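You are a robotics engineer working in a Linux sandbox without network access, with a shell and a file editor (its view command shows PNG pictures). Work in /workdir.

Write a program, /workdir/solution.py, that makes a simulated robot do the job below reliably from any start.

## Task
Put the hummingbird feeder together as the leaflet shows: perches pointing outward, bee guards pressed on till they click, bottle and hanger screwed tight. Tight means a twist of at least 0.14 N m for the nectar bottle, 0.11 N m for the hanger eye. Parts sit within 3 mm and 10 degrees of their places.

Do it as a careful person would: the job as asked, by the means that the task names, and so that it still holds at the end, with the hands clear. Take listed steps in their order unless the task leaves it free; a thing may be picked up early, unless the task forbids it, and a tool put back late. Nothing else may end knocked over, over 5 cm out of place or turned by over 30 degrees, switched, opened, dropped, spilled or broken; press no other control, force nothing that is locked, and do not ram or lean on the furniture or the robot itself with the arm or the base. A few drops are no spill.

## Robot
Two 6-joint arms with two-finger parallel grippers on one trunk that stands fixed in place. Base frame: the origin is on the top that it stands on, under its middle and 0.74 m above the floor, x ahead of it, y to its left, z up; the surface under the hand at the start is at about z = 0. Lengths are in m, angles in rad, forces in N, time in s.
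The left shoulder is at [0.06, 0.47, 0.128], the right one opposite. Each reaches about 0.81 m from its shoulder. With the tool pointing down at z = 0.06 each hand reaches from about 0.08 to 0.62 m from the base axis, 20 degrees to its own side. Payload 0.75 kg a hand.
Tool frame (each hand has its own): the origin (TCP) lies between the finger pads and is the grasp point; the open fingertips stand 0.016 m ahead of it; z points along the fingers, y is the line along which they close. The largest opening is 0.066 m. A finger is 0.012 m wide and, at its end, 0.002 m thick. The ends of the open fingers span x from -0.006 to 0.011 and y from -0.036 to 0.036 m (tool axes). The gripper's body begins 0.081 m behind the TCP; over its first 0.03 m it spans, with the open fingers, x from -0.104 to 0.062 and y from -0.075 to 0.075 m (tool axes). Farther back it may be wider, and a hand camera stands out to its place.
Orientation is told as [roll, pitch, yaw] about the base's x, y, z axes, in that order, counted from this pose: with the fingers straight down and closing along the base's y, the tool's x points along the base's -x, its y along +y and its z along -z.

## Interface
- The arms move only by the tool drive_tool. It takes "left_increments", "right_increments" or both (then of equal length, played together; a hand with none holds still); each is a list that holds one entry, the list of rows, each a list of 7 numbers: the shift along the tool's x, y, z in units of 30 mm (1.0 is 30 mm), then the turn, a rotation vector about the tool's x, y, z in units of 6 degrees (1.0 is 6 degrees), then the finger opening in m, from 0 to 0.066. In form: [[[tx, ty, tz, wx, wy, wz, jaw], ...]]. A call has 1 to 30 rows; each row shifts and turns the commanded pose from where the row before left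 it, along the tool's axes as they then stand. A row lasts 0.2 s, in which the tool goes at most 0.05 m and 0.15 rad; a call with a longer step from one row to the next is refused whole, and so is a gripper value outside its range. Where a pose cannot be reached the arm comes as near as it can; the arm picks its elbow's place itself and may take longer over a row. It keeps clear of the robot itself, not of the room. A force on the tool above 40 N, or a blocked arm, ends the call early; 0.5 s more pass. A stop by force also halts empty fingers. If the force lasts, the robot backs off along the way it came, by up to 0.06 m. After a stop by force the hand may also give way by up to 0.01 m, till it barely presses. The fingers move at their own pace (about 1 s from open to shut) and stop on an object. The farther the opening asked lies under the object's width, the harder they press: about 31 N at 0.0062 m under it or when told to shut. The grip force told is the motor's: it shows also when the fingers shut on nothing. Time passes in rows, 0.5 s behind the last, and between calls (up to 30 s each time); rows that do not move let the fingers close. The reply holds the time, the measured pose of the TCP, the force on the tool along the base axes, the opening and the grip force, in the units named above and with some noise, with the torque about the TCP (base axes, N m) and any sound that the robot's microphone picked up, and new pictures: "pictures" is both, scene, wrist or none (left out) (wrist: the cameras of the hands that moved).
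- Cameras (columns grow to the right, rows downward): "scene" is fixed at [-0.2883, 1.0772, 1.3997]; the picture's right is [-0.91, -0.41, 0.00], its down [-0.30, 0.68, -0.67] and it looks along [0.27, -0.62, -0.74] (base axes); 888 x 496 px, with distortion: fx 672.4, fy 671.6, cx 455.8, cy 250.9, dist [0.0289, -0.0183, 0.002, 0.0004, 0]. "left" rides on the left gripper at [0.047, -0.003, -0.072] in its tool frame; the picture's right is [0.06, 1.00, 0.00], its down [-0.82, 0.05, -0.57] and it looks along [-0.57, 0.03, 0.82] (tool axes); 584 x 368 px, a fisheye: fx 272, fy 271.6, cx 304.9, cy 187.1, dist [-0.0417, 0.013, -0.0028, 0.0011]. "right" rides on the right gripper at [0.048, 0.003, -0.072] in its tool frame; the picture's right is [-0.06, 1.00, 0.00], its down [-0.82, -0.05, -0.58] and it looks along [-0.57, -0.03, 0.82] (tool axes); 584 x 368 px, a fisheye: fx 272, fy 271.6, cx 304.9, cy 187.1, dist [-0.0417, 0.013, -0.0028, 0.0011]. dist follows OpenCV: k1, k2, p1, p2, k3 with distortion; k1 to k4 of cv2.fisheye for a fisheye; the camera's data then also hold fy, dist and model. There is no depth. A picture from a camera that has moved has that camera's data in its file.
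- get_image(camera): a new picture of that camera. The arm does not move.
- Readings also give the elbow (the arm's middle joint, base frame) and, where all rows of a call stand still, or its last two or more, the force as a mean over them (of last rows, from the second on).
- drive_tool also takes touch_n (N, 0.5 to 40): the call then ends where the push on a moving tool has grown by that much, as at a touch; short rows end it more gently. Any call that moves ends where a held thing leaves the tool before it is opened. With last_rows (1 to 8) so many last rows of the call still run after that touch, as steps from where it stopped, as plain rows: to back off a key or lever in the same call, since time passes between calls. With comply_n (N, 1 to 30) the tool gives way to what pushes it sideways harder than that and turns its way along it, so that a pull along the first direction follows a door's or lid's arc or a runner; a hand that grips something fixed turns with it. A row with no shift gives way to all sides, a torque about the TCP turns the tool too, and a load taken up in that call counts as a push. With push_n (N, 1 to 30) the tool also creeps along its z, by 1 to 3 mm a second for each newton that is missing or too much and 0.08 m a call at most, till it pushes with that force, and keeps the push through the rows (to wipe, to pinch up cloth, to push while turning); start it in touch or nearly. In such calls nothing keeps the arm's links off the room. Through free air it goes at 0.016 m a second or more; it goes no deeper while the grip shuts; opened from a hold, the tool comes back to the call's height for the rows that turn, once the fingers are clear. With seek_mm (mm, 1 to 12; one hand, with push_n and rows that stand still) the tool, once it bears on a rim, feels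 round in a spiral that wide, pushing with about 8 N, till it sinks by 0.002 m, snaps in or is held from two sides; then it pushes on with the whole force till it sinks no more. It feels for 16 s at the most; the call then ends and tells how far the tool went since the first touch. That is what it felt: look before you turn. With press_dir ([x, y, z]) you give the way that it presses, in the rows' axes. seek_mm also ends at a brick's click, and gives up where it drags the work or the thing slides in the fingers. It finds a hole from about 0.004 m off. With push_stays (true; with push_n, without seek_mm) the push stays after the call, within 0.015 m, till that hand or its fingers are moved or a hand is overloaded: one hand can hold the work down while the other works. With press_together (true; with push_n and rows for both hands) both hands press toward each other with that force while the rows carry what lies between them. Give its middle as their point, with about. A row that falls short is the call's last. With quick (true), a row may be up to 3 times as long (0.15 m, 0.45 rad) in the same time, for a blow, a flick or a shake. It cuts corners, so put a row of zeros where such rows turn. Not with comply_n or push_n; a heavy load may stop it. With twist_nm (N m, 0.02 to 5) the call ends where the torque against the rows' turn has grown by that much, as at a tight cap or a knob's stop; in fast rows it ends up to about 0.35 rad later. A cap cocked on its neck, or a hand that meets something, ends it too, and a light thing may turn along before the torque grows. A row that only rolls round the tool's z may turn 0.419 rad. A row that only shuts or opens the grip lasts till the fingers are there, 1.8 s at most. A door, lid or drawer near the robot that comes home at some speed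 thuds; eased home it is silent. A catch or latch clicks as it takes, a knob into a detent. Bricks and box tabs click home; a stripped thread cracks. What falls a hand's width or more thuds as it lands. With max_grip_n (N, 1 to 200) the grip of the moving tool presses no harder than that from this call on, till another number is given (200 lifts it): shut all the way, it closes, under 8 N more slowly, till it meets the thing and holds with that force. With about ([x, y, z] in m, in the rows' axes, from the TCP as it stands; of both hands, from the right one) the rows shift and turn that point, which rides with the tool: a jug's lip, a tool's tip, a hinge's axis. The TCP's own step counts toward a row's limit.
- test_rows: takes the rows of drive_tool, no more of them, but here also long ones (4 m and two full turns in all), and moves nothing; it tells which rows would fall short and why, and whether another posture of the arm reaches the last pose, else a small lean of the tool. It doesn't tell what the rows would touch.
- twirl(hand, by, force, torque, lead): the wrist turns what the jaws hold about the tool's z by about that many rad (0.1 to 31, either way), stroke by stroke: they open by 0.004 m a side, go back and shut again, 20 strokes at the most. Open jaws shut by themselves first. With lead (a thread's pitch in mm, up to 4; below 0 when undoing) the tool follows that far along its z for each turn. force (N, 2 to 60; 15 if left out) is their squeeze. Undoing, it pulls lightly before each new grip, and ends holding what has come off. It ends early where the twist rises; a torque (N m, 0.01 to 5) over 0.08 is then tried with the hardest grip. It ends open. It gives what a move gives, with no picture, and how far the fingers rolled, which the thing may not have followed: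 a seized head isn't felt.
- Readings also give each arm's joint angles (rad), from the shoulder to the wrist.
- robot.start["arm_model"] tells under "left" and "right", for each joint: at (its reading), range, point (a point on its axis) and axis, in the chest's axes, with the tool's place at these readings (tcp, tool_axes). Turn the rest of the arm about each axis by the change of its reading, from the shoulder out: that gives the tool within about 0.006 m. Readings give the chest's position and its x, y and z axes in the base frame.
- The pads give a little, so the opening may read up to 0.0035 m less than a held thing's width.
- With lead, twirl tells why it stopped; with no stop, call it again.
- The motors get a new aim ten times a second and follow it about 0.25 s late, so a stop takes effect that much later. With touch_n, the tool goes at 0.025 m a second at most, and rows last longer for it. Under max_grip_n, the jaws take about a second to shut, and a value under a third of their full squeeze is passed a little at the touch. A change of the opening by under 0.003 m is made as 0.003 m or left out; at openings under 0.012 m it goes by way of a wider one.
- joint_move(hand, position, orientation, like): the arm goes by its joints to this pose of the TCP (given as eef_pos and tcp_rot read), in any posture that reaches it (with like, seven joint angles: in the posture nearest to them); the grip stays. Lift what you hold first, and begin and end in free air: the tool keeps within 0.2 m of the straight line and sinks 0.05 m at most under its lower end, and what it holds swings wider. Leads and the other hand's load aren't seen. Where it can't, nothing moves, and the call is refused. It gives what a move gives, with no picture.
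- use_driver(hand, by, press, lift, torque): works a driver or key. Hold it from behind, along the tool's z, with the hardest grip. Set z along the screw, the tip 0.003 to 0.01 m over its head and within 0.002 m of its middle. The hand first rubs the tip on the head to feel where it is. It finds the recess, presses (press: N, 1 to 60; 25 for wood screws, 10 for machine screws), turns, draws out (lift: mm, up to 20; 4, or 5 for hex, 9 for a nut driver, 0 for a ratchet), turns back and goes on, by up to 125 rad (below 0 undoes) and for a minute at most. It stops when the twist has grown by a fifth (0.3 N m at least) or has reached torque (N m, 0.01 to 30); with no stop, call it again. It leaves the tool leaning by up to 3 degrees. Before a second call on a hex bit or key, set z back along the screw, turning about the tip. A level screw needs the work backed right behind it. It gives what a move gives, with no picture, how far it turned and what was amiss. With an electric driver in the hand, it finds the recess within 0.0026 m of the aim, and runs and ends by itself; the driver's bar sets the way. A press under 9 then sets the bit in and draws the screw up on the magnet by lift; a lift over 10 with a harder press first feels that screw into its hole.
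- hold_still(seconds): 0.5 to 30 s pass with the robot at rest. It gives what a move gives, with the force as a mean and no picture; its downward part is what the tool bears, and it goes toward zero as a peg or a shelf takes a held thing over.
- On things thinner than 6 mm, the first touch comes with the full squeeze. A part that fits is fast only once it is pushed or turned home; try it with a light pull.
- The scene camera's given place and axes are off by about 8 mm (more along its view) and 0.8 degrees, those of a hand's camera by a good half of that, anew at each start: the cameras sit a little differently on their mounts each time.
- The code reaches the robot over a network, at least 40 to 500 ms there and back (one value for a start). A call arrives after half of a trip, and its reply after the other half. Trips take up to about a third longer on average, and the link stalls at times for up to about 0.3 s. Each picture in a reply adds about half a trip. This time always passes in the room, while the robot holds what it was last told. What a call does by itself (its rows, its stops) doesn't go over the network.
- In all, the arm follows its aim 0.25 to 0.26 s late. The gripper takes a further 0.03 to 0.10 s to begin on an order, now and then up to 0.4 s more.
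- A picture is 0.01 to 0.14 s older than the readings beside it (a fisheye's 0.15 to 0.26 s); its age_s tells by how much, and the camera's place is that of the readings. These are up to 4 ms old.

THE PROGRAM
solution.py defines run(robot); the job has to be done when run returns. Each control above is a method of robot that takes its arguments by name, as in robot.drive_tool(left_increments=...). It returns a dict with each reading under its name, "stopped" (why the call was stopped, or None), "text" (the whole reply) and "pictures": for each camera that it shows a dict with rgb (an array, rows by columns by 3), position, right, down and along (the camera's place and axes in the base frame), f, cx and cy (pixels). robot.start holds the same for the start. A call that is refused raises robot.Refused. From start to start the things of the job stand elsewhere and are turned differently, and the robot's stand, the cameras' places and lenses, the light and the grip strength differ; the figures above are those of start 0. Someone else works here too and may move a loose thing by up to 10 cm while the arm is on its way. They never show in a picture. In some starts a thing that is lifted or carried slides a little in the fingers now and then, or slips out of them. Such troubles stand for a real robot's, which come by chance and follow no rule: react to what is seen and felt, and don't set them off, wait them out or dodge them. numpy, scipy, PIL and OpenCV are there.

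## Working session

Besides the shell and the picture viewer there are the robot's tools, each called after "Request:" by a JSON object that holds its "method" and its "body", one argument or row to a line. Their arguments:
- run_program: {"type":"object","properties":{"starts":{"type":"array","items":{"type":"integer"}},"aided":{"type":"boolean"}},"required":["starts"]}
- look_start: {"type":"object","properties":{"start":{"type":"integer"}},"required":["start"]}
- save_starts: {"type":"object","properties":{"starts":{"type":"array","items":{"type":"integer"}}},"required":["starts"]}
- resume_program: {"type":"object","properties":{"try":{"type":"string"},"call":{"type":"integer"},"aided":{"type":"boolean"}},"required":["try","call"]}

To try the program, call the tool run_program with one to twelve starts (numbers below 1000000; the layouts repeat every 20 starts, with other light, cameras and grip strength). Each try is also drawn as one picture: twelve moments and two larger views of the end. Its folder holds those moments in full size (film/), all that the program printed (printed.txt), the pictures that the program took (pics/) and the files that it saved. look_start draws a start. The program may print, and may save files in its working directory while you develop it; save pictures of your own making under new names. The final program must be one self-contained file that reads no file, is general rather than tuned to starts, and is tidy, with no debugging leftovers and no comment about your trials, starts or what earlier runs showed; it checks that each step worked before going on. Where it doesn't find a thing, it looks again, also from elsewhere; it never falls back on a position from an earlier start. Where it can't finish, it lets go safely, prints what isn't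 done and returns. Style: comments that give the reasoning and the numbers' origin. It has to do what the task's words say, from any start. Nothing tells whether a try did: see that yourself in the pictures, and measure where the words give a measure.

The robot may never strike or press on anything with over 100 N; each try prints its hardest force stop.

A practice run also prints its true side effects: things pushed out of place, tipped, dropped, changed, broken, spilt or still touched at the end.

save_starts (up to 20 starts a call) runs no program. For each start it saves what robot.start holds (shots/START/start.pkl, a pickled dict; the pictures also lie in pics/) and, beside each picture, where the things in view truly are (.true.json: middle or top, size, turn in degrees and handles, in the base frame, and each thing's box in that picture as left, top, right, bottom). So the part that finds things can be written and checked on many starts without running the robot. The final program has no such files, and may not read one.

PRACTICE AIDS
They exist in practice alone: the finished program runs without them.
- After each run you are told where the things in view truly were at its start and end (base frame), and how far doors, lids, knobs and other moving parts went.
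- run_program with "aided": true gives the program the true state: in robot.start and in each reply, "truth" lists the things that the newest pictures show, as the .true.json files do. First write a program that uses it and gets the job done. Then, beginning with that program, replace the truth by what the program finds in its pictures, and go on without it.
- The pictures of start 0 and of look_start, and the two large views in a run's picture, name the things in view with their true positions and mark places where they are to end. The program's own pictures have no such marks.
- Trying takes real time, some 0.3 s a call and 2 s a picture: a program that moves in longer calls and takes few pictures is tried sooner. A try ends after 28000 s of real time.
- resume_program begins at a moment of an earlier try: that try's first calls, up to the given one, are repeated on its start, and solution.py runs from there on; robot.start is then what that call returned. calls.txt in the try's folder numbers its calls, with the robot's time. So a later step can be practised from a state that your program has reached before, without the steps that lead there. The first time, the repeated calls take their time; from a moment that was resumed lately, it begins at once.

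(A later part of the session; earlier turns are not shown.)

```bash
cd /workdir && cat src/70_motion.py src/80_handling.py
```

```text
# ---------------------------------------------------------------------------
# Getting about and looking about.
# ---------------------------------------------------------------------------

TRAVEL_GAP = 15 * MM        # a fast arm strays about 10 mm from its path
DRAWN_IN = np.array([-0.35, 1.95])      # shoulder and elbow with the hand high and near


class Scout:
    """Moves the arms clear of what is on the map, and fills the map."""

    def __init__(self, robot):
        self.robot, self.calibration = robot, Calibration(robot.start)
        self.arms = [Arm(robot, hand, self.calibration) for hand in HANDS]
        self.world = World(self.arms)
        self.attempt = 0        # at the present step
        self.height = 0.12      # of an empty hand under way, till the map is made

    def whim(self, count):
        """Chance costs for a choice of postures, so that a new attempt differs from a failed one."""
        return min(self.attempt, 3) * np.random.default_rng(self.attempt).random(count)

    def raised(self, arm, q, height):
        """A path from q till nothing of the hand or its load is under that
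        height: straight up as far as it reaches, then by the shoulder."""
        balls = arm.balls(q)
        rise, T = height - (balls[:, 2] - balls[:, 3]).min(), forward(arm.hand, q)
        path = [q]
        count = int(np.ceil(max(rise, 0) / 0.025))
        for k in range(1, count + 1):
            above = inverse(arm.hand, shift(z=rise * k / count) @ T)
            if not np.isfinite(strain(above)):
                above = path[-1] - [0, rise / count / norm(T[:2, 3] - SHOULDER[arm.hand][:2]), 0, 0, 0, 0]
            path.append(above)

    def crossings(self, arm, a, b):
        """Paths from posture a to posture b, the plainest first."""
        straight = arm.line(forward(arm.hand, b), 0.035, forward(arm.hand, a))
        if np.isfinite(strain(straight)).all() and np.abs(np.diff(np.r_[[a], straight], axis=0)).max() < 0.3:
            yield straight
        yield arm.sweep(a, b)
        # The hand's cameras swing wide as it rolls, so it first turns away from
        # the mast, or draws in toward its shoulder, or both.
        for outward, inward in ((0.2, 0), (0, 0.5), (0.35, 0.5), (0.2, 1), (0.6, 1)):
            a2, b2 = (q + np.r_[-outward * (q[0] > 0.6), inward * (DRAWN_IN - q[1:3]), 0, 0, 0] for q in (a, b))
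            yield np.r_[arm.sweep(a, a2), arm.sweep(a2, b2), arm.sweep(b2, b)]

    def route(self, arm, end):
        """The lowest clear path to the joint angles end: up, across and down."""
        def gap(path):
            least = np.inf
            for q in path:
                least = min(least, self.world.clearance(arm, arm.balls(q)))
                if least < -0.02:
                    break
            return least

        # A load is carried low, so that it comes to no harm should it slip.
        heights = [h for h in (0.022, 0.04, 0.056, 0.07) if arm.held] + [self.height, 0.12, 0.17, 0.25]
        least = [min(gap([q]), TRAVEL_GAP) - 3 * MM for q in (arm.goal, end)]
        best = (min(least[0], 0), None)
        for height in heights:
            up, down = self.raised(arm, arm.goal, height), self.raised(arm, end, height)[::-1]
            if gap(up) < min(least[0], 2 * MM) or gap(down) < min(least[1], 2 * MM):
                continue
            for middle in itertools.islice(self.crossings(arm, up[-1], down[0]), 2 if height < 0.07 else None):
                path, room = np.r_[up[1:], middle, down[1:]], gap(middle)
                if room > TRAVEL_GAP:
                    return path
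                best = max(best, (room - 0.02 * height, path), key=lambda option: option[0])
        if best[1] is None:
            raise Trouble(f"there is no clear way for the {arm.hand} arm")
        return best[1]

    def travel(self, arm, T, look=False):
        """Go to the tool pose T, with the other arm out of the way."""
        end = inverse(arm.hand, T)
        if not np.isfinite(strain(end)):
            raise Trouble(f"the {arm.hand} arm cannot reach there")
        if not arm.anchored:
            arm.anchor()
        return arm.follow(self.route(arm, end), look)

    def park(self, arm):
        T = shift(0.27, -0.5 * SIDE[arm.hand], 0.24) @ DOWN
        if norm(arm.target[:3, 3] - T[:3, 3]) > 0.01:
            self.travel(arm, T)

    def other(self, arm):
        return self.arms[1 - self.arms.index(arm)]

    def viewpoints(self, arm, point, distance, tilts=(-40, -25, -10, 5, 20, 35), aside=0.25):
        """Postures in which the camera sees a point from that far, that much
        (rad) off the picture's middle, away from the fingers; and how steeply."""
        mount = self.calibration.mount(arm.hand)
        poses = np.array([turn("z", yaw * DEG) @ turn("y", tilt * DEG) @ DOWN for yaw in ROUND for tilt in tilts])
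        cameras = poses @ mount
        aims = cameras[:, :3, 2] * np.cos(aside) - cameras[:, :3, 1] * np.sin(aside)
        poses[:, :3, 3] = point - distance * aims - cameras[:, :3, 3]
        q = inverse(arm.hand, poses)
        fine = np.isfinite(strain(q))
        return q[fine], -aims[fine, 2]

    def airy(self, arm, q):
        """Whether a posture is fit for looking from."""
        balls = arm.balls(q)
        return ((balls[:, 2] - balls[:, 3]).min() > 0.75 * self.height
                and (balls[:, 0] + balls[:, 3] - balls[:, 2] / 2).max() < (0.5 if self.height > 0.1 else 0.7)
                and (gaps(ROBOT[:1], balls[:, :3]) - balls[:, 3]).min() > 0.045
                and self.world.clearance(arm, balls, alone=True) > 0.025)

    def look_at(self, point, distance=0.27, arms=None):
        """Look at a point with the arm that does it best."""
        options = []
        for arm in arms or self.arms:
            for farther in (0, 0.06, 0.12):
                q, steep = self.viewpoints(arm, point, distance + farther)
                cost = (strain(q) + 6 * (1 - steep) + 25 * farther + 0.4 * norm(q - arm.goal)
                        + self.whim(len(q)))
                options += zip(cost, itertools.repeat(arm), q)
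        for _, arm, q in sorted(options, key=lambda option: option[0]):
            if self.airy(arm, q):
                self.park(self.other(arm))
                arm.jaw = arm.jaw if arm.held else WIDEST
                return self.travel(arm, forward(arm.hand, q), look=True)
        return None

    def search(self, done, near=None):
        """Look over the table, beginning near a point, till done() is true."""
        world = self.world
        reach = np.min([norm(CELLS[..., :2] - SHOULDER[hand][:2]) for hand in HANDS], 0)
        area = (reach < 0.72) & (gaps(ROBOT, CELLS) > 0.02) & (CELLS[..., 0] < 0.67)
        world.seen[:] = False
        while not done():
            left = area & ~world.seen & (CELLS[..., 0] < world.leaflet)
            # The thickest patch of unseen cells that is near comes first.
            worth = uniform_filter(left.astype(float), 17) * left
            if left.sum() < 30:
                return False
            start = self.last if near is None else near
            cell = CELLS.reshape(-1, 3)[np.argmax(worth / (0.3 + norm(CELLS - start)) ** (1 if near is None else 6))]
            view = self.look_at(cell if world.seen.any() or near is None else near)
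            if view:
                world.update(view)
                log("search", view.hand, cell[:2], left.sum(), len(world.things))  #D
            world.seen |= norm(CELLS - cell) < (0.04 if view else 0.08)
            self.last = cell
        return True

    def spot_basin(self, view):
        """The middle of the largest red patch, if it is as large as the basin."""
        for middle, size in sorted(view.blobs(BASIN), key=lambda blob: -blob[1].prod()):
            spot = view.ground(middle, 0.02)
            if size.max() / view.picture.focal[0] * norm(spot - view.camera[:3, 3]) > 0.095:
                return spot, (middle, size)
        return None, None

    def find_basin(self, arm):
        """Roughly where the basin is, without trust in the calibration."""
        for x, y in [(0.3, 0), (0.4, -0.15), (0.2, -0.15), (0.2, 0.15), (0.4, 0.15), (0.3, -0.35), (0.3, 0.35)]:
            view = self.look_at(np.array([x, y, 0]), 0.3, [arm])
            spot = self.spot_basin(view)[0] if view else None
            if spot is not None:
                return spot
        raise Trouble("the basin is not to be seen")

    def calibrate(self, arm, count, distances):
        """Add that many views of the basin, each as unlike the others as may be."""
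        calibration, used = self.calibration, []
        spot = np.r_[calibration.places[-1][:2], 0.02] if calibration.places else self.find_basin(arm)
        self.park(self.other(arm))
        arm.jaw = WIDEST
        for attempt in range(2 * count + 4):
            q = np.concatenate([self.viewpoints(arm, spot, distance, aside=aside)[0]
                                for distance in distances for aside in (0.1, 0.3)])
            novelty = np.min([norm((q - u) * [2, 2, 2, 2, 2, 0.6]) for u in used], 0) if used else -norm(q - arm.goal)
            order = np.argsort(0.5 * strain(q) - novelty)
            used.append(next((q[k] for k in order if self.airy(arm, q[k])), None))
            if used[-1] is None:
                break
            view = self.travel(arm, forward(arm.hand, used[-1]), look=True)
            seen, blob = self.spot_basin(view)
            fits = [view.locate(BASIN, blob, BASIN.rests, UNCALIBRATED)] if blob else []
            if calibration.places:
                fits.append(view.fit(BASIN, on_table(*calibration.places[-1]), UNCALIBRATED, reaches=(10, 7, 4, 3, 2, 2)))
            fit = max(filter(None, fits), key=lambda f: f.share + f.inner / 2, default=None)
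            log("cal", arm.hand, fit and round(fit.share, 2), fit and fit.count, end="; ")  #D
            if fit and fit.share > 0.7 and fit.count > 60:
                calibration.add(arm.hand, view.read, fit)
                spot, count = np.r_[calibration.places[-1][:2], 0.02], count - 1
                if count == 0:
                    return
            else:
                spot = self.find_basin(arm) if seen is None else seen
        raise Trouble(f"the {arm.hand} camera cannot be calibrated on the basin")

    def survey(self):
        for arm in self.arms:
            arm.anchor()
        for arm in self.arms:
            self.calibrate(arm, 6, (0.2, 0.26, 0.33))
        self.last = np.r_[self.calibration.places[-1][:2], 0]
        self.search(lambda: False)
        self.height = 0.075


# ---------------------------------------------------------------------------
# Taking things and putting them somewhere.
# ---------------------------------------------------------------------------

HOVER = 45 * MM         # above a grip, for a close look before the hand goes down
SQUEEZE = 10 * MM       # the jaws are told this much under a width: their full force
LET_GO = 7 * MM         # and this much over it to let go
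# How far a held part may be from where it was last seen (tool axes): the
# pads fix it across the jaws, but it can slide and swing between them.
IN_HAND = np.r_[2 * MM, 0.7 * MM, 2 * MM, 0.02, 0.03, 0.04]

Move = collections.namedtuple("Move", "arm grip width opening within goal cost")


class Handler(Scout):
    def effort(self, arm, tools, lift, level=0.17):
        """Joint angles and cost of tool poses: inf where they or the poses
        that much above are out of reach, or the jaws do not close level."""
        q = inverse(arm.hand, tools)
        lean = np.arccos(np.clip(-tools[..., 2, 2], -1, 1))
        fine = (np.abs(tools[..., 2, 1]) < level) & (lean < 65 * DEG)
        fine &= np.isfinite(strain(inverse(arm.hand, shift(z=lift) @ tools)))
        # The hand's big camera had better keep away from the mast.
        cramped = np.maximum(0.14 - norm(tools[..., :2, :3] @ BODY[19, :3] + tools[..., :2, 3]), 0) / 0.04
        return q, np.where(fine, strain(q) + (lean / (35 * DEG)) ** 2 + cramped ** 2, np.inf)

    def opening_for(self, arm, thing, tool, width, spare):
        """The widest fitting opening with which the hand can come down on a thing."""
        floor = thing.pose[2, 3] - thing.levelled[2, 3]
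        for more in (26, 18, 12):
            opening = min(width + more * MM, WIDEST)
            balls = np.concatenate([arm_balls(arm.hand, inverse(arm.hand, shift(z=lift) @ tool), finger_balls(opening))
                                    for lift in (0, 15 * MM, HOVER)])
            if self.world.clearance(arm, balls, floor=floor, spare=spare * (more > 12), alone=True) > 0:
                return opening
        return None

    def plan(self, thing, goals, extra=0.0, grips=None, lift=0.03):
        """The easiest Move that brings a thing to one of the goal poses, which
        cost that much extra; None if there is none."""
        grips, options = grips or thing.kind.grips, []
        for arm in self.arms:
            q, cost = self.effort(arm, thing.pose @ grips.tool, HOVER)
            cost += grips.cost + 0.1 * norm(q - arm.goal) + self.whim(len(q))
            usable = np.nonzero(np.isfinite(cost))[0]
            ends, total = self.effort(arm, goals[:, None] @ grips.tool[usable], lift)
            total = 1.5 * total + cost[usable] + 0.05 * norm(ends - q[usable]) + np.reshape(extra, (-1, 1))
            options += [(total[m, n], arm, usable[n], m, ends[m, n]) for m, n in zip(*np.nonzero(np.isfinite(total)))]
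        options.sort(key=lambda option: option[0])
        openings, blocked = {}, set()
        for cost, arm, n, m, end in options:
            if (arm, n) not in openings:
                openings[arm, n] = self.opening_for(arm, thing, thing.pose @ grips.tool[n], grips.width[n], 3 * MM)
            # Many grips of a round part end in the same posture.
            if openings[arm, n] and len(blocked) < 3000 and (arm, *np.round(end, 3)) not in blocked:
                balls = arm_balls(arm.hand, end, finger_balls(grips.width[n] + LET_GO))
                if self.world.clearance(arm, balls, ignore=[thing], spare=3 * MM, alone=True) > 0:
                    return Move(arm, grips.tool[n], grips.width[n], openings[arm, n], grips.within, m, cost)
                blocked.add((arm, *np.round(end, 3)))
        return None

    def prospect(self, poses, goals, grips, lift=0.03):
        """For each pose of a part, the cost of bringing it on to the best of the
        goals, going by the arms' reach, the robot, the table and the feeder."""
        site, costs = self.site[:2, 3], []
        fixed = np.r_[ROBOT, [(*site, KEEP_CLEAR, 0, COLLAR_TOP), (*site, 0.03, 0, 0.23), (*site, 9, -1, 0)]]
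        balls = np.r_[BODY[[0, 6, 7, 13, 14, 18, 19, 21, 23]] + [0, 0, 0, 5 * MM], finger_balls(0.04)[[0, 1, 12, 13, 32, 33, 44, 45]]]
        for arm in self.arms:
            picks = poses[:, None] @ grips.tool
            cost = (self.effort(arm, picks, HOVER)[1] + grips.cost
                    + 1.5 * self.effort(arm, goals[:, None] @ grips.tool, lift)[1].min(0))
            fine = np.isfinite(cost)
            points = balls[:, :3] @ picks[fine, :3, :3].transpose(0, 2, 1) + picks[fine, None, :3, 3]
            cost[fine] += np.where((gaps(fixed, points) > balls[:, 3]).all(1), 0, np.inf)
            costs.append(cost.min(1))
        return np.min(costs, 0)

    def take(self, thing, plan):
        """Pick a thing up as plan() says. It is asked anew after each look,
        as the thing may lie otherwise than was thought."""
        view = None
        for _ in range(5):
            move = plan()
            if move is None:
                raise Trouble(f"no way to take the {thing.kind.name}")
            arm, hover = move.arm, shift(z=HOVER) @ thing.pose @ move.grip
            off = untwist(inv(arm.target) @ hover)
            if view and thing.view is view and view.hand == arm.hand and norm(off[:3]) < 0.02 and norm(off[3:]) < 0.3:
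                break
            self.park(self.other(arm))
            arm.jaw = max(move.opening, min(move.width + 0.03, WIDEST))
            view = self.travel(arm, hover, look=True)
            self.world.update(view)
            log("hover", thing.kind.name, arm.hand, "cost %.1f" % move.cost, "q", arm.goal.round(2), thing.view is view, snap("hover", view))  #D
            if thing not in self.world.things:
                raise Trouble(f"the {thing.kind.name} is no longer there")
        else:
            self.world.forget(thing)
            raise Trouble(f"the {thing.kind.name} cannot be made out")
        arm.jaw = move.opening
        arm.follow(arm.line(shift(z=20 * MM) @ thing.pose @ move.grip))
        arm.settle(shift(z=12 * MM) @ thing.pose @ move.grip, within=1.5 * MM)
        # Each picture starts from the same guess, lest errors add up.
        guess, spread = thing.pose, thing.kind.spread * [0.4, 0.4, 0.5, 1, 1, 0.3]
        for _ in range(3):
            arm.settle(thing.pose @ move.grip, within=0.7 * move.within[0], tries=3)
            view = arm.follow([], look=True)
            others = self.world.before(view, thing.middle, thing.kind.radius, thing)
            fit = view.fit(thing.kind.close, guess, spread, others)
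            if fit.share > thing.kind.share:
                thing.local = fit.place
            off = apply(inv(view.tool) @ thing.pose @ move.grip, FINGERTIP) - FINGERTIP
            log("  at grip", "share %.2f" % fit.share, "off", off * 1e3, "lag", (arm.pose[:3, 3] - arm.target[:3, 3]) * 1e3, "z %.1f" % ((thing.pose - thing.levelled)[2, 3] * 1e3), snap("grip", view, [fit]))  #D
            if fit.share > thing.kind.share and (np.abs(off) < move.within).all():
                break
        else:
            if fit.share < 0.35 or norm(off) > 4 * MM:
                arm.move([0, 0, HOVER])
                raise Trouble(f"the {thing.kind.name} is not between the fingers")
        arm.set_jaw(move.width - SQUEEZE)
        log("  grip", arm.opening, arm.reply[arm.hand + "_grip_force"])  #D
        if not arm.gripping or abs(arm.opening + 1.5 * MM - move.width) > 4 * MM:
            arm.set_jaw(move.opening)
            arm.move([0, 0, HOVER])
            raise Trouble(f"the grip on the {thing.kind.name} failed")
        # The jaws have pushed the part to their middle.
        across = apply(inv(arm.pose) @ thing.pose @ move.grip, FINGERTIP)[1]
        thing.parent, thing.local, arm.held = arm, shift(y=-across) @ inv(arm.pose) @ thing.pose, thing
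        self.check_held(arm, arm.move([0, 0, 18 * MM], 6 * MM, look=True), fresh=True)
        return move

    def check_held(self, arm, view, fresh=False):
        """Measure how the part sits between the fingers. The first picture, with
        the bare table behind, tells it best; later ones count only where
        they show plainly that the part has slid."""
        thing = arm.held
        if not arm.gripping:
            raise Trouble(f"the {thing.kind.name} has slipped out of the fingers")

        def fit_from(slide=(0, 0, 0), swing=0, spread=IN_HAND):
            guess = view.tool @ frame(p=FINGERTIP + slide) @ turn("y", swing) @ frame(p=-FINGERTIP) @ thing.local
            return view.fit(thing.kind.close, guess, spread, axes=view.tool @ frame(p=FINGERTIP), reaches=(5, 3, 2, 2))

        fit = fit_from(spread=IN_HAND if fresh else IN_HAND / 30)
        first = fit  #D
        if fit.share < 0.8:
            slid = max((fit_from(np.array([x, 0, z]) * MM, swing) for swing in (0, -0.15, 0.15, -0.3, 0.3)
                        for x, z in ((0, 0), (-3, 0), (3, 0), (0, 3), (0, -3), (0, 6))), key=lambda f: f.count)
            if slid.count > 1.25 * fit.count + 5 and slid.share > fit.share + 0.15:
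                fit, fresh = slid, True
        change = untwist(inv(view.tool) @ fit.place @ inv(thing.local)) if fit.count else 0  #D
        log("  held", "share %.2f %.2f n %d" % (fit.share, fit.inner, fit.count), "" if fit is first else "SLID from %.2f %d" % (first.share, first.count), "d", ((apply(inv(view.tool) @ fit.place, thing.kind.middle) - apply(thing.local, thing.kind.middle)) * 1e3).round(1), np.degrees(change[3:]).round(1) if fit.count else 0, truth_of(arm, thing, fit.place), snap("held", view, [fit]))  #D
        if fresh and fit.share > 0.5:
            thing.local = inv(view.tool) @ fit.place

    def let_go(self, arm, parent=None, rise=HOVER):
        """Open the jaws, rise, and look at what was left."""
        thing = arm.held
        thing.attach(parent, thing.pose)
        arm.held, thing.range = None, np.inf
        arm.set_jaw(arm.opening + 1.5 * MM + LET_GO)
        arm.move([0, 0, 15 * MM], 5 * MM)
        arm.jaw = min(arm.jaw + 0.02, WIDEST)
        return arm.follow(self.raised(arm, arm.goal, arm.target[2, 3] + rise - 0.035), look=True)

    def put_down(self, arm, goal):
        thing = arm.held
        view = self.travel(arm, shift(z=18 * MM) @ goal @ inv(thing.local), look=True)
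        self.check_held(arm, view)
        tool = goal @ inv(thing.local)
        arm.settle(shift(z=9 * MM) @ tool, within=1.5 * MM)
        # A little too deep: the soft joints give way, and nothing is dropped.
        arm.follow(arm.line(shift(z=-2 * MM) @ tool, 3 * MM))
        log("  put", (arm.pose[:3, 3] - tool[:3, 3]) * 1e3)  #D
        view = self.let_go(arm)
        self.world.update(view)
        log("  left at", thing.view is view, (thing.pose[:3, 3] - goal[:3, 3]) * 1e3, snap("left", view))  #D

    def resting_poses(self, thing):
        """Poses in which a thing could lie with room for the fingers round it:
        many near it, and fewer far off."""
        kind, points = thing.kind, CELLS[::2, ::2].reshape(-1, 3)
        room = kind.radius + 0.022
        free = ((gaps(ROBOT, points) > room + 0.04) & (norm(points - self.site[:3, 3]) > KEEP_CLEAR + kind.radius + 0.01)
                & (points[:, 0] < 0.56 - kind.radius) & (points[:, 0] > 0.07) & (np.abs(points[:, 1]) < 0.5))
        for other in self.world.things:
            if other is not thing:
                free &= norm(points[:, :2] - other.middle[:2]) > room + other.kind.radius
        points, spots = points[free], []
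        away = norm(points[:, :2] - thing.middle[:2])
        for k in np.argsort(away):
            if len(spots) < 16 and all(norm(points[k] - spot) > 0.03 + 0.2 * away[k] for spot in spots):
                spots.append(points[k])
        if not spots:
            raise Trouble(f"there is no room for the {kind.name}")
        return np.array([on_table(*spot[:2], yaw * DEG) @ frame(p=-apply(rest, kind.middle) * [1, 1, 0]) @ rest
                         for spot in spots for rest in kind.rests for yaw in ROUND[::2]])

    def shift_to(self, thing, goals, extra=0.0):
        move = self.take(thing, lambda: self.plan(thing, goals, extra))
        self.put_down(move.arm, goals[move.goal])

    def nearest_rest(self, arm, thing):
        """A pose on a free spot in which the hand can leave what it holds; if
        the fingers are in the way, a little above the table."""
        goals = self.resting_poses(thing) if thing.kind is not BASIN else np.array([thing.levelled])
        q, cost = self.effort(arm, goals @ inv(thing.local), 0.03, level=0.5)
        cost += 0.3 * norm(q - arm.goal) + 3 * norm(goals[:, :3, 3] - thing.middle)
        for rise in (0, 4 * MM, 10 * MM, 20 * MM):
            for k in np.argsort(cost)[:np.isfinite(cost).sum()]:
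                balls = arm_balls(arm.hand, q[k], finger_balls(arm.opening + LET_GO)) + [0, 0, rise, 0]
                if self.world.clearance(arm, balls, floor=-2 * MM, alone=True) > 0:
                    return shift(z=rise) @ goals[k]
        raise Trouble(f"there is nowhere to put the {thing.kind.name}")
```

```bash
cd /workdir && sed -n 1,290p src/90_job.py
```

```text
# ---------------------------------------------------------------------------
# The job.
# ---------------------------------------------------------------------------

KEEP_CLEAR = 0.125      # round the basin's middle: the perches reach to 114 mm
ATTEMPTS = 7            # at each step
ROLL = 2.8              # the wrist's way to either side in a stroke
BOSS_TOP = 24.3 * MM    # on the moat

# loose and home: the part's height on its base before and after screwing;
# tight: the twist that the task asks for.
Thread = collections.namedtuple("Thread", "grips loose home pitch tight")
THREADS = {BOTTLE: Thread(BY_CAP, 40 * MM, 32 * MM, 3.7 * MM, 0.14),
           EYE: Thread(BY_RING, BOSS_TOP + 6.6 * MM, BOSS_TOP, 1 * MM, 0.11)}


def on_spokes(radius, height, yaws):
    return np.array([spoke @ shift(radius, 0, height) @ turn("z", yaw * DEG) for spoke in SPOKES for yaw in yaws])


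def on_axis(height):
    return np.array([shift(z=height) @ turn("z", yaw * DEG) for yaw in ROUND])


# What each part goes onto, its poses there, the grips that serve, and how
# high it is held over them first; in the order of the leaflet.
Seats = collections.namedtuple("Seats", "base poses grips lift")
SEATS = {FLOWER: Seats(BASIN, on_spokes(PORT, 28 * MM, range(0, 360, 20)), FLOWER.grips, 0.03),
         GUARD: Seats(BASIN, on_spokes(PORT, 33 * MM, ROUND), GUARD.grips, 0.03),
         PERCH: Seats(BASIN, on_spokes(PEG, 4.5 * MM, [0]), PERCH.grips, 0.03),
         BOTTLE: Seats(BASIN, on_axis(THREADS[BOTTLE].loose), BOTTLE.grips, 0.03),
         MOAT: Seats(BOTTLE, on_axis(CAP_TOP), MOAT.grips, STUD_TOP - CAP_TOP + 0.02),
         EYE: Seats(MOAT, on_axis(THREADS[EYE].loose), BY_NUT, 0.02)}
LEVELS = {BASIN: 0, BOTTLE: THREADS[BOTTLE].home, MOAT: THREADS[BOTTLE].home + CAP_TOP}


class Assembler(Handler):
    def __init__(self, robot):
        super().__init__(robot)
        self.site = None
        self.surveyed = self.ready = self.inspected = False
        self.running = {kind: [] for kind in THREADS}   # the twists read while a thread ran free

    @property
    def basin(self):
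        return self.world.basin

    def next_step(self):
        """The first step of the leaflet that is not done, going by the map."""
        if not self.surveyed:
            return self.start
        if not self.ready or (norm(self.basin.pose[:2, 3] - self.site[:2, 3]) > 0.025 and not self.world.mounted(BOTTLE)):
            return self.set_up_basin
        for kind, add, fasten in ((FLOWER, self.add_flower, None), (GUARD, self.add_guard, self.press_guard),
                                  (PERCH, self.add_perch, None), (BOTTLE, self.add_bottle, self.tighten_bottle),
                                  (MOAT, self.add_moat, None), (EYE, self.add_eye, self.tighten_eye)):
            if fasten and not all(thing.fast for thing in self.world.mounted(kind)):
                return fasten
            if len(self.world.mounted(kind)) < kind.count:
                return add
        return None if self.inspected else self.inspect

    def undone(self):
        return [f"{kind.count - done} {kind.name}" for kind in SEATS
                for done in [sum(thing.fast or kind not in (GUARD, *THREADS) for thing in self.world.mounted(kind))]
                if done < kind.count]

    def work(self):
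        """Do step after step, putting things in order again after each failed attempt."""
        for _ in range(70):
            try:
                if self.attempt:
                    self.recover()
                step = self.next_step()
                if step is None:
                    return
                log("STEP", step.__name__, now(self))  #D
                step()
                self.attempt = 0
                save(self, "s%03d_%s" % (CALLS[0], step.__name__), False)  #D
            except Exception as trouble:
                log("TROUBLE", trouble if isinstance(trouble, Trouble) else traceback.format_exc(), now(self)); print("T%d:" % now(self), repr(trouble)[8:70], end="; "); save(self, "t%03d" % CALLS[0], False)  #D
                TROUBLES.append(trouble)  #D
                if len(TROUBLES) > 5 or now(self) > 3000: raise  #D
                self.attempt += 1
                if self.attempt == ATTEMPTS:
                    raise

    def start(self):
        self.survey()
        if self.basin is None:
            raise Trouble("the basin is not to be found")
        self.surveyed = True

    def empty_hands(self):
        for arm in self.arms:
            if arm.push:
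                arm.bear_down(0)
            if arm.held and not arm.gripping:
                self.world.forget(arm.held)
                arm.held = None
            if arm.held:
                self.put_down(arm, self.nearest_rest(arm, arm.held))
            elif arm.reply[arm.hand + "_grip_force"] > 3:
                arm.set_jaw(arm.opening + 0.02)

    def recover(self):
        """Empty the hands, and find what has gone from its place on the map."""
        self.empty_hands()
        if self.surveyed:
            if self.world.lost_at is not None and not self.world.complete():
                view = self.glance(self.world.lost_at, 0.16)
                for kind in SEATS if view else ():
                    self.check_seats(view, kind)
            self.review()
            if not self.world.complete():
                self.search(self.world.complete, self.world.lost_at)

    def glance(self, point, distance=0.22, arms=None):
        view = self.look_at(point, distance, arms)
        if view:
            self.world.update(view)
        return view

    def review(self, both=False):
        """Look the feeder over: where it stands, and what is on its seats."""
        for arm in sorted(self.arms, key=lambda arm: norm(arm.pose[:3, 3] - self.basin.middle)):
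            self.basin.range = np.inf
            view = self.glance(self.basin.middle + [0, 0, 0.05 * len(self.world.mounted(BOTTLE))], arms=[arm])
            log("review", arm.hand, view and self.basin.view is view, self.basin.pose[:3, 3] * 1e3, view and snap("review", view))  #D
            if view and self.basin.view is view:
                for kind in SEATS:
                    self.check_seats(view, kind)
                if self.world.complete() and not both:
                    return

    def check_seats(self, view, kind):
        # What is fast cannot come off, nor can what lies under it.
        for thing in self.world.mounted(kind):
            held_down = thing.fast or (kind is FLOWER and self.world.mounted(GUARD))
            if not held_down and self.world.absent(view, thing) and not self.seated(view, thing):
                log("  off its seat", kind.name)  #D
                self.world.forget(thing)
        base, seats = self.vacant(kind)
        for seat in seats:
            # A part that has gone missing may have fallen right into place.
            spin = heading(seat) - np.arctan2(seat[1, 3], seat[0, 3])
            if len(self.world.all(kind)) < kind.count and abs(wrap(spin)) <= kind.period / 2 + 1e-6 and any(
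                    np.allclose(seat, free) for free in self.vacant(kind)[1]):
                thing = Thing(kind, seat)
                thing.parent = base
                if self.seated(view, thing, 0.7):
                    self.world.things.append(thing)

    def inspect(self):
        self.review(both=True)
        self.inspected = True

    def lay_aside(self, thing, depth=0):
        """Move a part to a free spot from which it can go on to its seat, if need
        be by way of one more such spot. If it is hemmed in, its neighbour goes first."""
        seats, goals = SEATS[thing.kind], self.resting_poses(thing)
        ends = self.site @ shift(z=LEVELS[seats.base]) @ (self.vacant(thing.kind)[1] if seats.base is BASIN else seats.poses)
        onward = self.prospect(goals, ends, seats.grips, seats.lift)
        onward = np.minimum(onward, 12 + self.prospect(goals, goals[np.argsort(onward)[:24]], thing.kind.grips))
        extra = np.minimum(onward, 40) + 3 * norm(goals[:, :3, 3] - thing.middle)
        if self.plan(thing, goals, extra):
            return self.shift_to(thing, goals, extra)
        apart = {other: gaps(other.kind.hull, apply(inv(other.pose), thing.middle)) for other in self.world.things
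                 if other.kind in SEATS and other.parent is None and other is not thing}
        if depth == 2 or min(apart.values(), default=1) > 0.1:
            raise Trouble(f"the {thing.kind.name} cannot be got at")
        return self.lay_aside(min(apart, key=apart.get), depth + 1)

    def in_the_way(self, site):
        """The loose things that lie where the feeder or the fingers will be."""
        return [thing for thing in self.world.things if thing.parent is None and thing.kind is not BASIN
                and norm(apply(thing.pose, thing.kind.cloud)[:, :2] - site[:2, 3]).min()
                < (KEEP_CLEAR - 0.02 if thing.kind in (FLOWER, GUARD) else KEEP_CLEAR)]

    def choose_site(self):
        """A place for the basin where both hands reach all of it from above,
        with its pegs on the diagonals, and little to be cleared away."""
        def cost(site):
            reach = [norm(site[:2, 3] - SHOULDER[hand][:2]) for hand in HANDS]
            blocking = [{BLOCK: 100, BOTTLE: 1.5}.get(thing.kind, 0.5) for thing in self.in_the_way(site)]
            return sum(blocking) + 4000 * (max(reach[0] - 0.505, 0) ** 2 + max(reach[1] - 0.49, 0) ** 2)

        self.site = min((on_table(x, y, np.pi / 4) for x in np.arange(0.21, 0.3, 0.01)
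                         for y in np.arange(-0.05, 0.031, 0.01)), key=cost)
        log("site", self.site[:2, 3], [t.kind.name for t in self.in_the_way(self.site)])  #D

    def clear_site(self):
        for _ in self.world.things:
            for thing in [thing for thing in self.in_the_way(self.site) if thing.kind is not BLOCK][:1]:
                self.lay_aside(thing)

    def set_up_basin(self):
        basin = self.basin
        self.choose_site()
        self.clear_site()
        if norm(basin.pose[:2, 3] - self.site[:2, 3]) > 0.012 or abs(wrap(heading(basin.pose) - np.pi / 4, np.pi / 2)) > 0.15:
            self.shift_to(basin, np.array([self.site @ spoke for spoke in SPOKES]))
        if not self.ready:
            # Closer views at the site make the calibration best where it matters.
            self.calibration.places.append(np.r_[basin.pose[:2, 3], heading(basin.pose)])
            for arm in self.arms:
                self.calibrate(arm, 6, (0.16, 0.2, 0.26))
            basin.local, self.ready = on_table(*self.calibration.places[-1]), True
            for thing in self.world.things:
                thing.range = np.inf

    def measure(self, thing, view):
        """Measure the basin or a part on it anew, so that it is known in the
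        same picture as what the hand holds. False if too little of it shows."""
        shape, pose = thing.kind.close, thing.pose
        others = self.world.before(view, apply(pose, shape.middle), shape.radius, thing)
        if len(shape.mesh.outline(view.picture, inv(view.camera) @ pose, view.covers(others))["pixels"]) < 70:
            return False
        middle = frame(p=apply(pose, shape.middle))
        upright = middle @ turn("z", heading(pose)) @ frame(p=-shape.middle)
        first = thing.levelled if thing is self.basin else upright
        spread = np.r_[4 * MM, 4 * MM, 3 * MM, 0.01, 0.01, {BASIN: 0.04, EYE: 0.2}.get(thing.kind, 0.001)]
        fits = []
        for guess in [first, pose] + [frame(p=sign * 4 * MM * axis) @ first for axis in np.eye(3) for sign in (1, -1)]:
            fits.append(view.fit(shape, guess, spread, others, reaches=(10, 7, 5, 3, 2, 2)))
            if fits[-1].share > 0.78:
                break
        if thing is self.basin and max(fit.share for fit in fits) < 0.65:
            fits += self.world.seek_basin(view)
        most = max(fit.count for fit in fits)
        fit = max(fits, key=lambda fit: fit.share + fit.inner / 2 - (fit.count < most / 2))
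        log("  see", thing.kind.name, "share %.2f %.2f n %d tries %d" % (fit.share, fit.inner, fit.count, len(fits)), "z %.1f" % (fit.place[2, 3] * 1e3), "tilt", (fit.place[2, :2] * 1e3).round(), "d", (apply(fit.place, shape.middle) - middle[:3, 3]).round(4) * 1e3, snap("see", view, [fit]))  #D
        if fit.share < 0.5:
            self.world.forget(thing)
            raise Trouble(f"the {thing.kind.name} is not where it was")
        thing.attach(thing.parent, fit.place)
        if norm((thing.pose - pose)[:2, 3]) > 0.025:
            raise Trouble(f"the {thing.kind.name} has been moved")
        return True

    def take_for(self, kind):
        """Take a part so that it can be put on a vacant seat. If it lies out of
        that hand's reach or on a wrong side, it is first laid elsewhere."""
        def plan(thing):
            return self.plan(thing, base.pose @ seats, grips=SEATS[kind].grips, lift=SEATS[kind].lift)

        base, seats = self.vacant(kind)
        for fussy in (8, 8, 14, 14, np.inf):
            if not self.search(lambda: self.world.loose(kind), self.world.lost_at):
                raise Trouble(f"a {kind.name} is not to be found")
            # The one farthest to a side goes first, as it has the least choice of seats.
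            things = sorted(self.world.loose(kind), key=lambda thing: -abs(thing.middle[1]))
            for thing in things:
                move = plan(thing)
                if move and move.cost < fussy:
                    move = self.take(thing, lambda: plan(thing))
                    return move.arm, base, seats[move.goal]
            self.lay_aside(things[self.attempt % len(things)])
        raise Trouble(f"no way to take the {kind.name}")

    def line_up(self, arm, base, seat, entry, aside=0.0):
        """Bring the held part over its seat, just clear of what it goes onto,
        and return the tool's pose with the part home. The first look is taken
        that far aside, so that the part does not hide the seat."""
        thing = arm.held

        def home():
            return base.pose @ seat @ inv(thing.local)

        view = self.travel(arm, shift(z=entry + 16 * MM) @ home() @ shift(-aside), look=True)
        for attempt in range(6):
            self.check_held(arm, view)
            if not (attempt and aside):
                self.measure(base, view)
            off = (inv(base.pose @ seat) @ thing.pose)[:3, 3]
            log("  line up", off * 1e3)  #D
            if attempt and norm(off[:2]) < (0.6 + 0.1 * attempt) * MM:
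                break
            arm.follow(arm.line(shift(z=entry + 13 * MM) @ home(), 0.01))
            arm.settle(shift(z=entry + 5 * MM) @ home(), thing.local[:3, 3])
            view = arm.follow([], look=True)
        return home()

    def lower_onto(self, arm, base, seat, entry, short=0.0, grope=0.7 * MM, aside=0.0):
        """Slide the held part down to its seat, or to that much above it.
        Where it stands on the rim instead, places that far round are tried."""
        for attempt in range(7):
```

```bash
cd /workdir && sed -n 290,540p src/90_job.py
```

```text
        for attempt in range(7):
            tried = shift(*(grope * (attempt > 1) * turn("z", 2.4 * attempt)[:3, 0])) @ seat
            home = self.line_up(arm, base, tried, entry, aside)
            for height in sorted({max(entry - 6 * MM, short - 2 * MM), short - 2 * MM}, reverse=True):
                arm.follow(arm.line(shift(z=height) @ home, 2 * MM), rest=3)
                above = arm.pose[2, 3] - home[2, 3]
                log("  down", (arm.pose[:3, 3] - home[:3, 3]) * 1e3, arm.reply[arm.hand + "_wrist_force"])  #D
                if above > max(height, short) + 3.2 * MM:
                    break
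            else:
                return
            log("  BLOCKED")  #D
            arm.follow(arm.line(shift(z=entry + 14 * MM) @ home, 4 * MM))
        raise Trouble(f"the {arm.held.kind.name} does not go on")

    def press_home(self, arm, pushes):
        """Bear down ever harder till it clicks, or the fingers slide."""
        clicks, level = arm.clicks, arm.pose[2, 3]
        for push in pushes:
            arm.bear_down(push)
            log("  press", push, (arm.pose[:3, 3] - arm.target[:3, 3]) * 1e3, arm.reply[arm.hand + "_wrist_force"])  #D
            if arm.clicks > clicks or arm.pose[2, 3] < level - 4 * MM:
                break
        arm.bear_down(0)

    def seated(self, view, thing, share=0.5):
        """Whether a picture shows a part on the seat where the map has it."""
        kind = thing.kind
        others = self.world.before(view, thing.middle, kind.radius, thing)
        fit = view.fit(kind.close, thing.pose, np.r_[2 * MM, 2 * MM, 3 * MM, 0.1, 0.1, 0.2], others)
        off = inv(thing.pose) @ fit.place
        miss = apply(off, kind.close.middle) - kind.close.middle
        log("  seated", kind.name, "share %.2f %.2f n %d" % (fit.share, fit.inner, fit.count), miss * 1e3, np.degrees(untwist(off)[3:]).round(1), snap("seated", view, [fit]))  #D
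        # A thread may be partly screwed down; a guard stands proud till it is pressed.
        low, high = {GUARD: (-3, 6), BOTTLE: (-11, 3), EYE: (-10, 3), MOAT: (-4, 4)}.get(kind, (-3, 3))
        # The dark moat shows little of its outline against the fingers.
        return (fit.share > share - 0.15 * (kind is MOAT) and fit.count > 8 and norm(miss[:2]) < 3 * MM
                and low * MM < miss[2] < high * MM and off[2, 2] > np.cos(12 * DEG))

    def leave(self, arm, base, seat, rise=HOVER):
        """Let go of a part, and check that it sits on its seat."""
        thing = arm.held
        view = self.let_go(arm, base, rise)
        thing.local = seat @ turn("z", heading(inv(seat) @ thing.local) * (thing.kind is not PERCH))
        self.measure(self.basin, view)
        if not self.seated(view, thing):
            self.world.forget(thing)
            raise Trouble(f"the {thing.kind.name} is not on its seat")

    def vacant(self, kind):
        """What a part of that kind goes onto, and the seats there that have none yet."""
        base_kind, seats = SEATS[kind][:2]
        bases = [self.basin] if base_kind is BASIN else self.world.mounted(base_kind)
        taken = [thing.local[:3, 3] for thing in self.world.mounted(kind)]
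        return (bases[0] if bases else None,
                np.array([seat for seat in seats if bases and all(norm(seat[:3, 3] - point) > 0.02 for point in taken)]))

    def add_flower(self):
        arm, base, seat = self.take_for(FLOWER)
        self.lower_onto(arm, base, seat, PORT_TOP - seat[2, 3])
        self.leave(arm, base, seat)

    def add_guard(self):
        arm, base, seat = self.take_for(GUARD)
        clicks = arm.clicks
        self.lower_onto(arm, base, seat, PORT_TOP - seat[2, 3], short=1.5 * MM)
        if arm.clicks == clicks:
            self.press_home(arm, (6, 11, 16, 21))
        arm.held.fast = arm.clicks > clicks
        self.leave(arm, base, seat)

    def press_guard(self):
        """Press a guard that has not been heard to click with the shut fingertips."""
        guard = next(thing for thing in self.world.mounted(GUARD) if not thing.fast)
        tools, options = guard.pose @ ON_TOP.tool, []
        for arm in self.arms:
            q, cost = self.effort(arm, tools, HOVER)
            options += [(cost[k] + 0.2 * norm(q[k] - arm.goal) + self.whim(len(q))[k], arm, tools[k]) for k in np.nonzero(np.isfinite(cost))[0]
                        if self.world.clearance(arm, arm_balls(arm.hand, q[k], finger_balls(8 * MM)), [guard], alone=True) > 0]
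        if not options:
            raise Trouble("no way to press a bee guard")
        _, arm, tool = min(options, key=lambda option: option[0])
        tool = inv(guard.pose) @ tool
        self.park(self.other(arm))
        arm.jaw = 0.04
        self.measure(self.basin, self.travel(arm, shift(z=0.03) @ guard.pose @ tool, look=True))
        arm.set_jaw(5 * MM)
        arm.settle(shift(z=9 * MM) @ guard.pose @ tool)
        clicks = arm.clicks
        arm.follow(arm.line(guard.pose @ tool, 2 * MM), rest=2)
        if arm.clicks == clicks:
            # A push fit takes 25 N at the most, and 40 N would stop the arm.
            self.press_home(arm, (6, 11, 16, 21, 25, 28))
        # One that has borne the whole push and is down on its flower had clicked before.
        guard.fast = arm.clicks > clicks or abs((inv(guard.pose @ tool) @ arm.pose)[2, 3]) < 2.5 * MM
        arm.move([0, 0, 0.03])
        if not guard.fast:
            raise Trouble("a bee guard does not click")

    def add_perch(self):
        self.site = self.basin.levelled
        self.clear_site()
        arm, base, seat = self.take_for(PERCH)
        self.lower_onto(arm, base, seat, PEG_TOP - seat[2, 3])
        self.leave(arm, base, seat)

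    def add_bottle(self):
        """Stand the bottle on the start of the collar's thread."""
        # The hand that holds the bottle cannot see the collar, so it looks before.
        view = self.look_at(self.basin.middle, 0.18, self.arms[1:])
        if not (view and self.measure(self.basin, view)):
            raise Trouble("the collar is not to be seen")
        arm, base, seat = self.take_for(BOTTLE)
        self.lower_onto(arm, base, seat, COLLAR_TOP - seat[2, 3], grope=2.8 * MM)
        self.let_go(arm, base)

    def add_moat(self):
        arm, base, seat = self.take_for(MOAT)
        self.lower_onto(arm, base, seat, STUD_TOP - CAP_TOP, aside=0.028)
        self.leave(arm, base, seat, rise=0.03)

    def add_eye(self):
        arm, base, _ = self.take_for(EYE)
        eye, seats = arm.held, SEATS[EYE].poses
        seat = seats[self.wound_back(arm, base.pose @ seats @ inv(eye.local))]
        self.lower_onto(arm, base, seat, STUD_TOP - CAP_TOP - seat[2, 3], grope=1.5 * MM)
        # The eye would not stand on the stud by itself, so it is started before it is let go.
        eye.attach(base, eye.pose)
        arm.held = None
        self.stroke(arm, eye, push=8)

    def wound_back(self, arm, tools):
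        """Which of the tool poses leaves the wrist the longest way clockwise."""
        roll = SIDE[arm.hand] * inverse(arm.hand, tools)[:, 5]
        if np.isnan(roll).all():
            raise Trouble(f"the {arm.hand} arm cannot reach the top of the feeder")
        return np.argmin(np.where(roll > -ROLL, roll, np.inf))

    def keep_on_axis(self, thing):
        """The feeder creeps along with a part that is screwed onto it."""
        off = (thing.pose - self.basin.pose)[:3, 3] * [1, 1, 0]
        pose, self.basin.local = thing.pose, frame(p=off) @ self.basin.levelled
        thing.attach(thing.parent, pose)

    def regrip(self, arm, thing):
        """Open, go back and take a part that stands on its thread anew."""
        def tool():
            tools = on_table(*thing.pose[:2, 3], heading(thing.pose)) @ shift(z=thing.pose[2, 3]) @ grips.tool
            return tools[self.wound_back(arm, tools)]

        grips = THREADS[thing.kind].grips
        if norm((inv(thing.pose @ grips.tool[0]) @ arm.pose)[:3, 3]) < 0.025 and arm.pose[2, 2] < -0.98:
            arm.follow(arm.line(shift(z=thing.pose[2, 3] + grips.tool[0, 2, 3] + 8 * MM - arm.target[2, 3]) @ arm.target))
            arm.set_jaw(WIDEST)
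        else:
            self.park(self.other(arm))
            arm.jaw = WIDEST
            self.measure(thing, self.travel(arm, shift(z=0.04) @ tool(), look=True))
        path = arm.sweep(arm.goal, inverse(arm.hand, shift(z=10 * MM) @ tool()))
        self.measure(thing, arm.follow(np.r_[path, arm.approach(shift(z=5 * MM) @ tool(), 5 * MM)[2:]], look=True))
        arm.settle(tool(), np.zeros(3), 0.8 * MM, tries=3)
        arm.set_jaw(grips.width[0] - SQUEEZE)
        log("  regrip", arm.opening, arm.reply[arm.hand + "_grip_force"], (inv(arm.pose) @ thing.pose)[:3, 3] * 1e3)  #D
        if not arm.gripping or abs(arm.opening + 1.5 * MM - grips.width[0]) > 4 * MM:
            arm.set_jaw(WIDEST)
            raise Trouble(f"the grip on the {thing.kind.name} failed")

    def stroke(self, arm, thing, push=14):
        """Turn the gripped part clockwise as far as the wrist goes or till it is
        home, and let go. Returns the twist that it took over that of running free,
        which leaves out the wrist's own friction."""
        def room():
            return ROLL - SIDE[arm.hand] * arm.goal[5]

        thread, running = THREADS[thing.kind], self.running[thing.kind]
        grasp, rises, reached = inv(arm.pose) @ thing.pose, [], 0.0
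        while room() > 0.04 and len(rises) < 12 and reached < 2.2 * thread.tight:
            # The push holds the basin on the table: it slips at about 0.02 N m per N.
            if arm.push != push + 4 * bool(rises):
                arm.bear_down(push + 4 * bool(rises), rest=2)
            angle = min(room(), 0.07 if rises else 0.63)
            sunk = min(arm.pose[2, 3] - arm.target[2, 3], 0) - thread.pitch * angle / (4 * np.pi)
            arm.follow(arm.line(shift(z=sunk) @ arm.target @ turn("z", angle)), rest=2)
            felt = arm.reply[arm.hand + "_wrist_torque"][2]
            rise = felt - np.median(running or [felt])
            log("    roll %.2f z %.1f tq %.2f fz %.0f w %.1f" % (arm.goal[5], arm.pose[2, 3] * 1e3, felt, arm.reply[arm.hand + "_wrist_force"][2], arm.opening * 1e3), tr(arm, thing.kind.name), tr(arm, "basin"))  #D
            # A single reading scatters by 0.03 N m, so three are taken together.
            if rise > 0.1 or reached > 0.08 or len(rises) in (1, 2):
                rises.append(rise)
                reached = max(reached, np.mean(rises[-3:]) * (len(rises) > 2))
            else:
                running.append(felt)
                rises = []
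        arm.follow([np.r_[arm.goal[:5], arm.q[5]]])
        arm.bear_down(0)
        thing.attach(thing.parent, arm.pose @ grasp)
        self.keep_on_axis(thing)
        arm.set_jaw(arm.opening + 0.012)
        return reached

    def tighten(self, thing):
        """Screw a part down, stroke by stroke, till it is tight and at home."""
        thread = THREADS[thing.kind]
        arm = min(self.arms, key=lambda arm: norm(thing.pose[:2, 3] - SHOULDER[arm.hand][:2]) + 0.05 * (arm.hand == "left"))
        for _ in range(int(2 * (thread.loose - thread.home) / thread.pitch) + 5):
            self.regrip(arm, thing)
            reached = self.stroke(arm, thing)
            log("  reached %.2f" % reached)  #D
            if reached > 1.5 * thread.tight:
                break
        else:
            raise Trouble(f"the {thing.kind.name} does not come tight")
        view = arm.move([0, 0, 0.03], look=True)
        self.measure(thing, view)
        self.keep_on_axis(thing)
        log("  tight at", thing.local[:3, 3] * 1e3)  #D
        if thing.local[2, 3] > (thread.home + thread.loose) / 2:
            raise Trouble(f"the {thing.kind.name} is stuck on its thread")
        thing.fast, thing.local = True, shift(z=thread.home) @ turn("z", heading(thing.local))

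    def tighten_bottle(self):
        self.tighten(self.world.mounted(BOTTLE)[0])

    def tighten_eye(self):
        self.tighten(self.world.mounted(EYE)[0])

    def withdraw(self):
        """Leave nothing in the hands, and take them away from the work."""
        for self.attempt in range(3):
            try:
                self.empty_hands()
                for arm in self.arms:
                    self.park(arm)
                return
            except Trouble as trouble:
                print("While withdrawing:", trouble)


def run(robot):
    assembler = Assembler(robot)
    try:
        assembler.work()
    except Exception as trouble:
        print("Giving up:", trouble)
    assembler.withdraw()
    undone = assembler.undone()
    print("Not put on or not fast: " + ", ".join(undone) if undone else "The feeder is together.")
```

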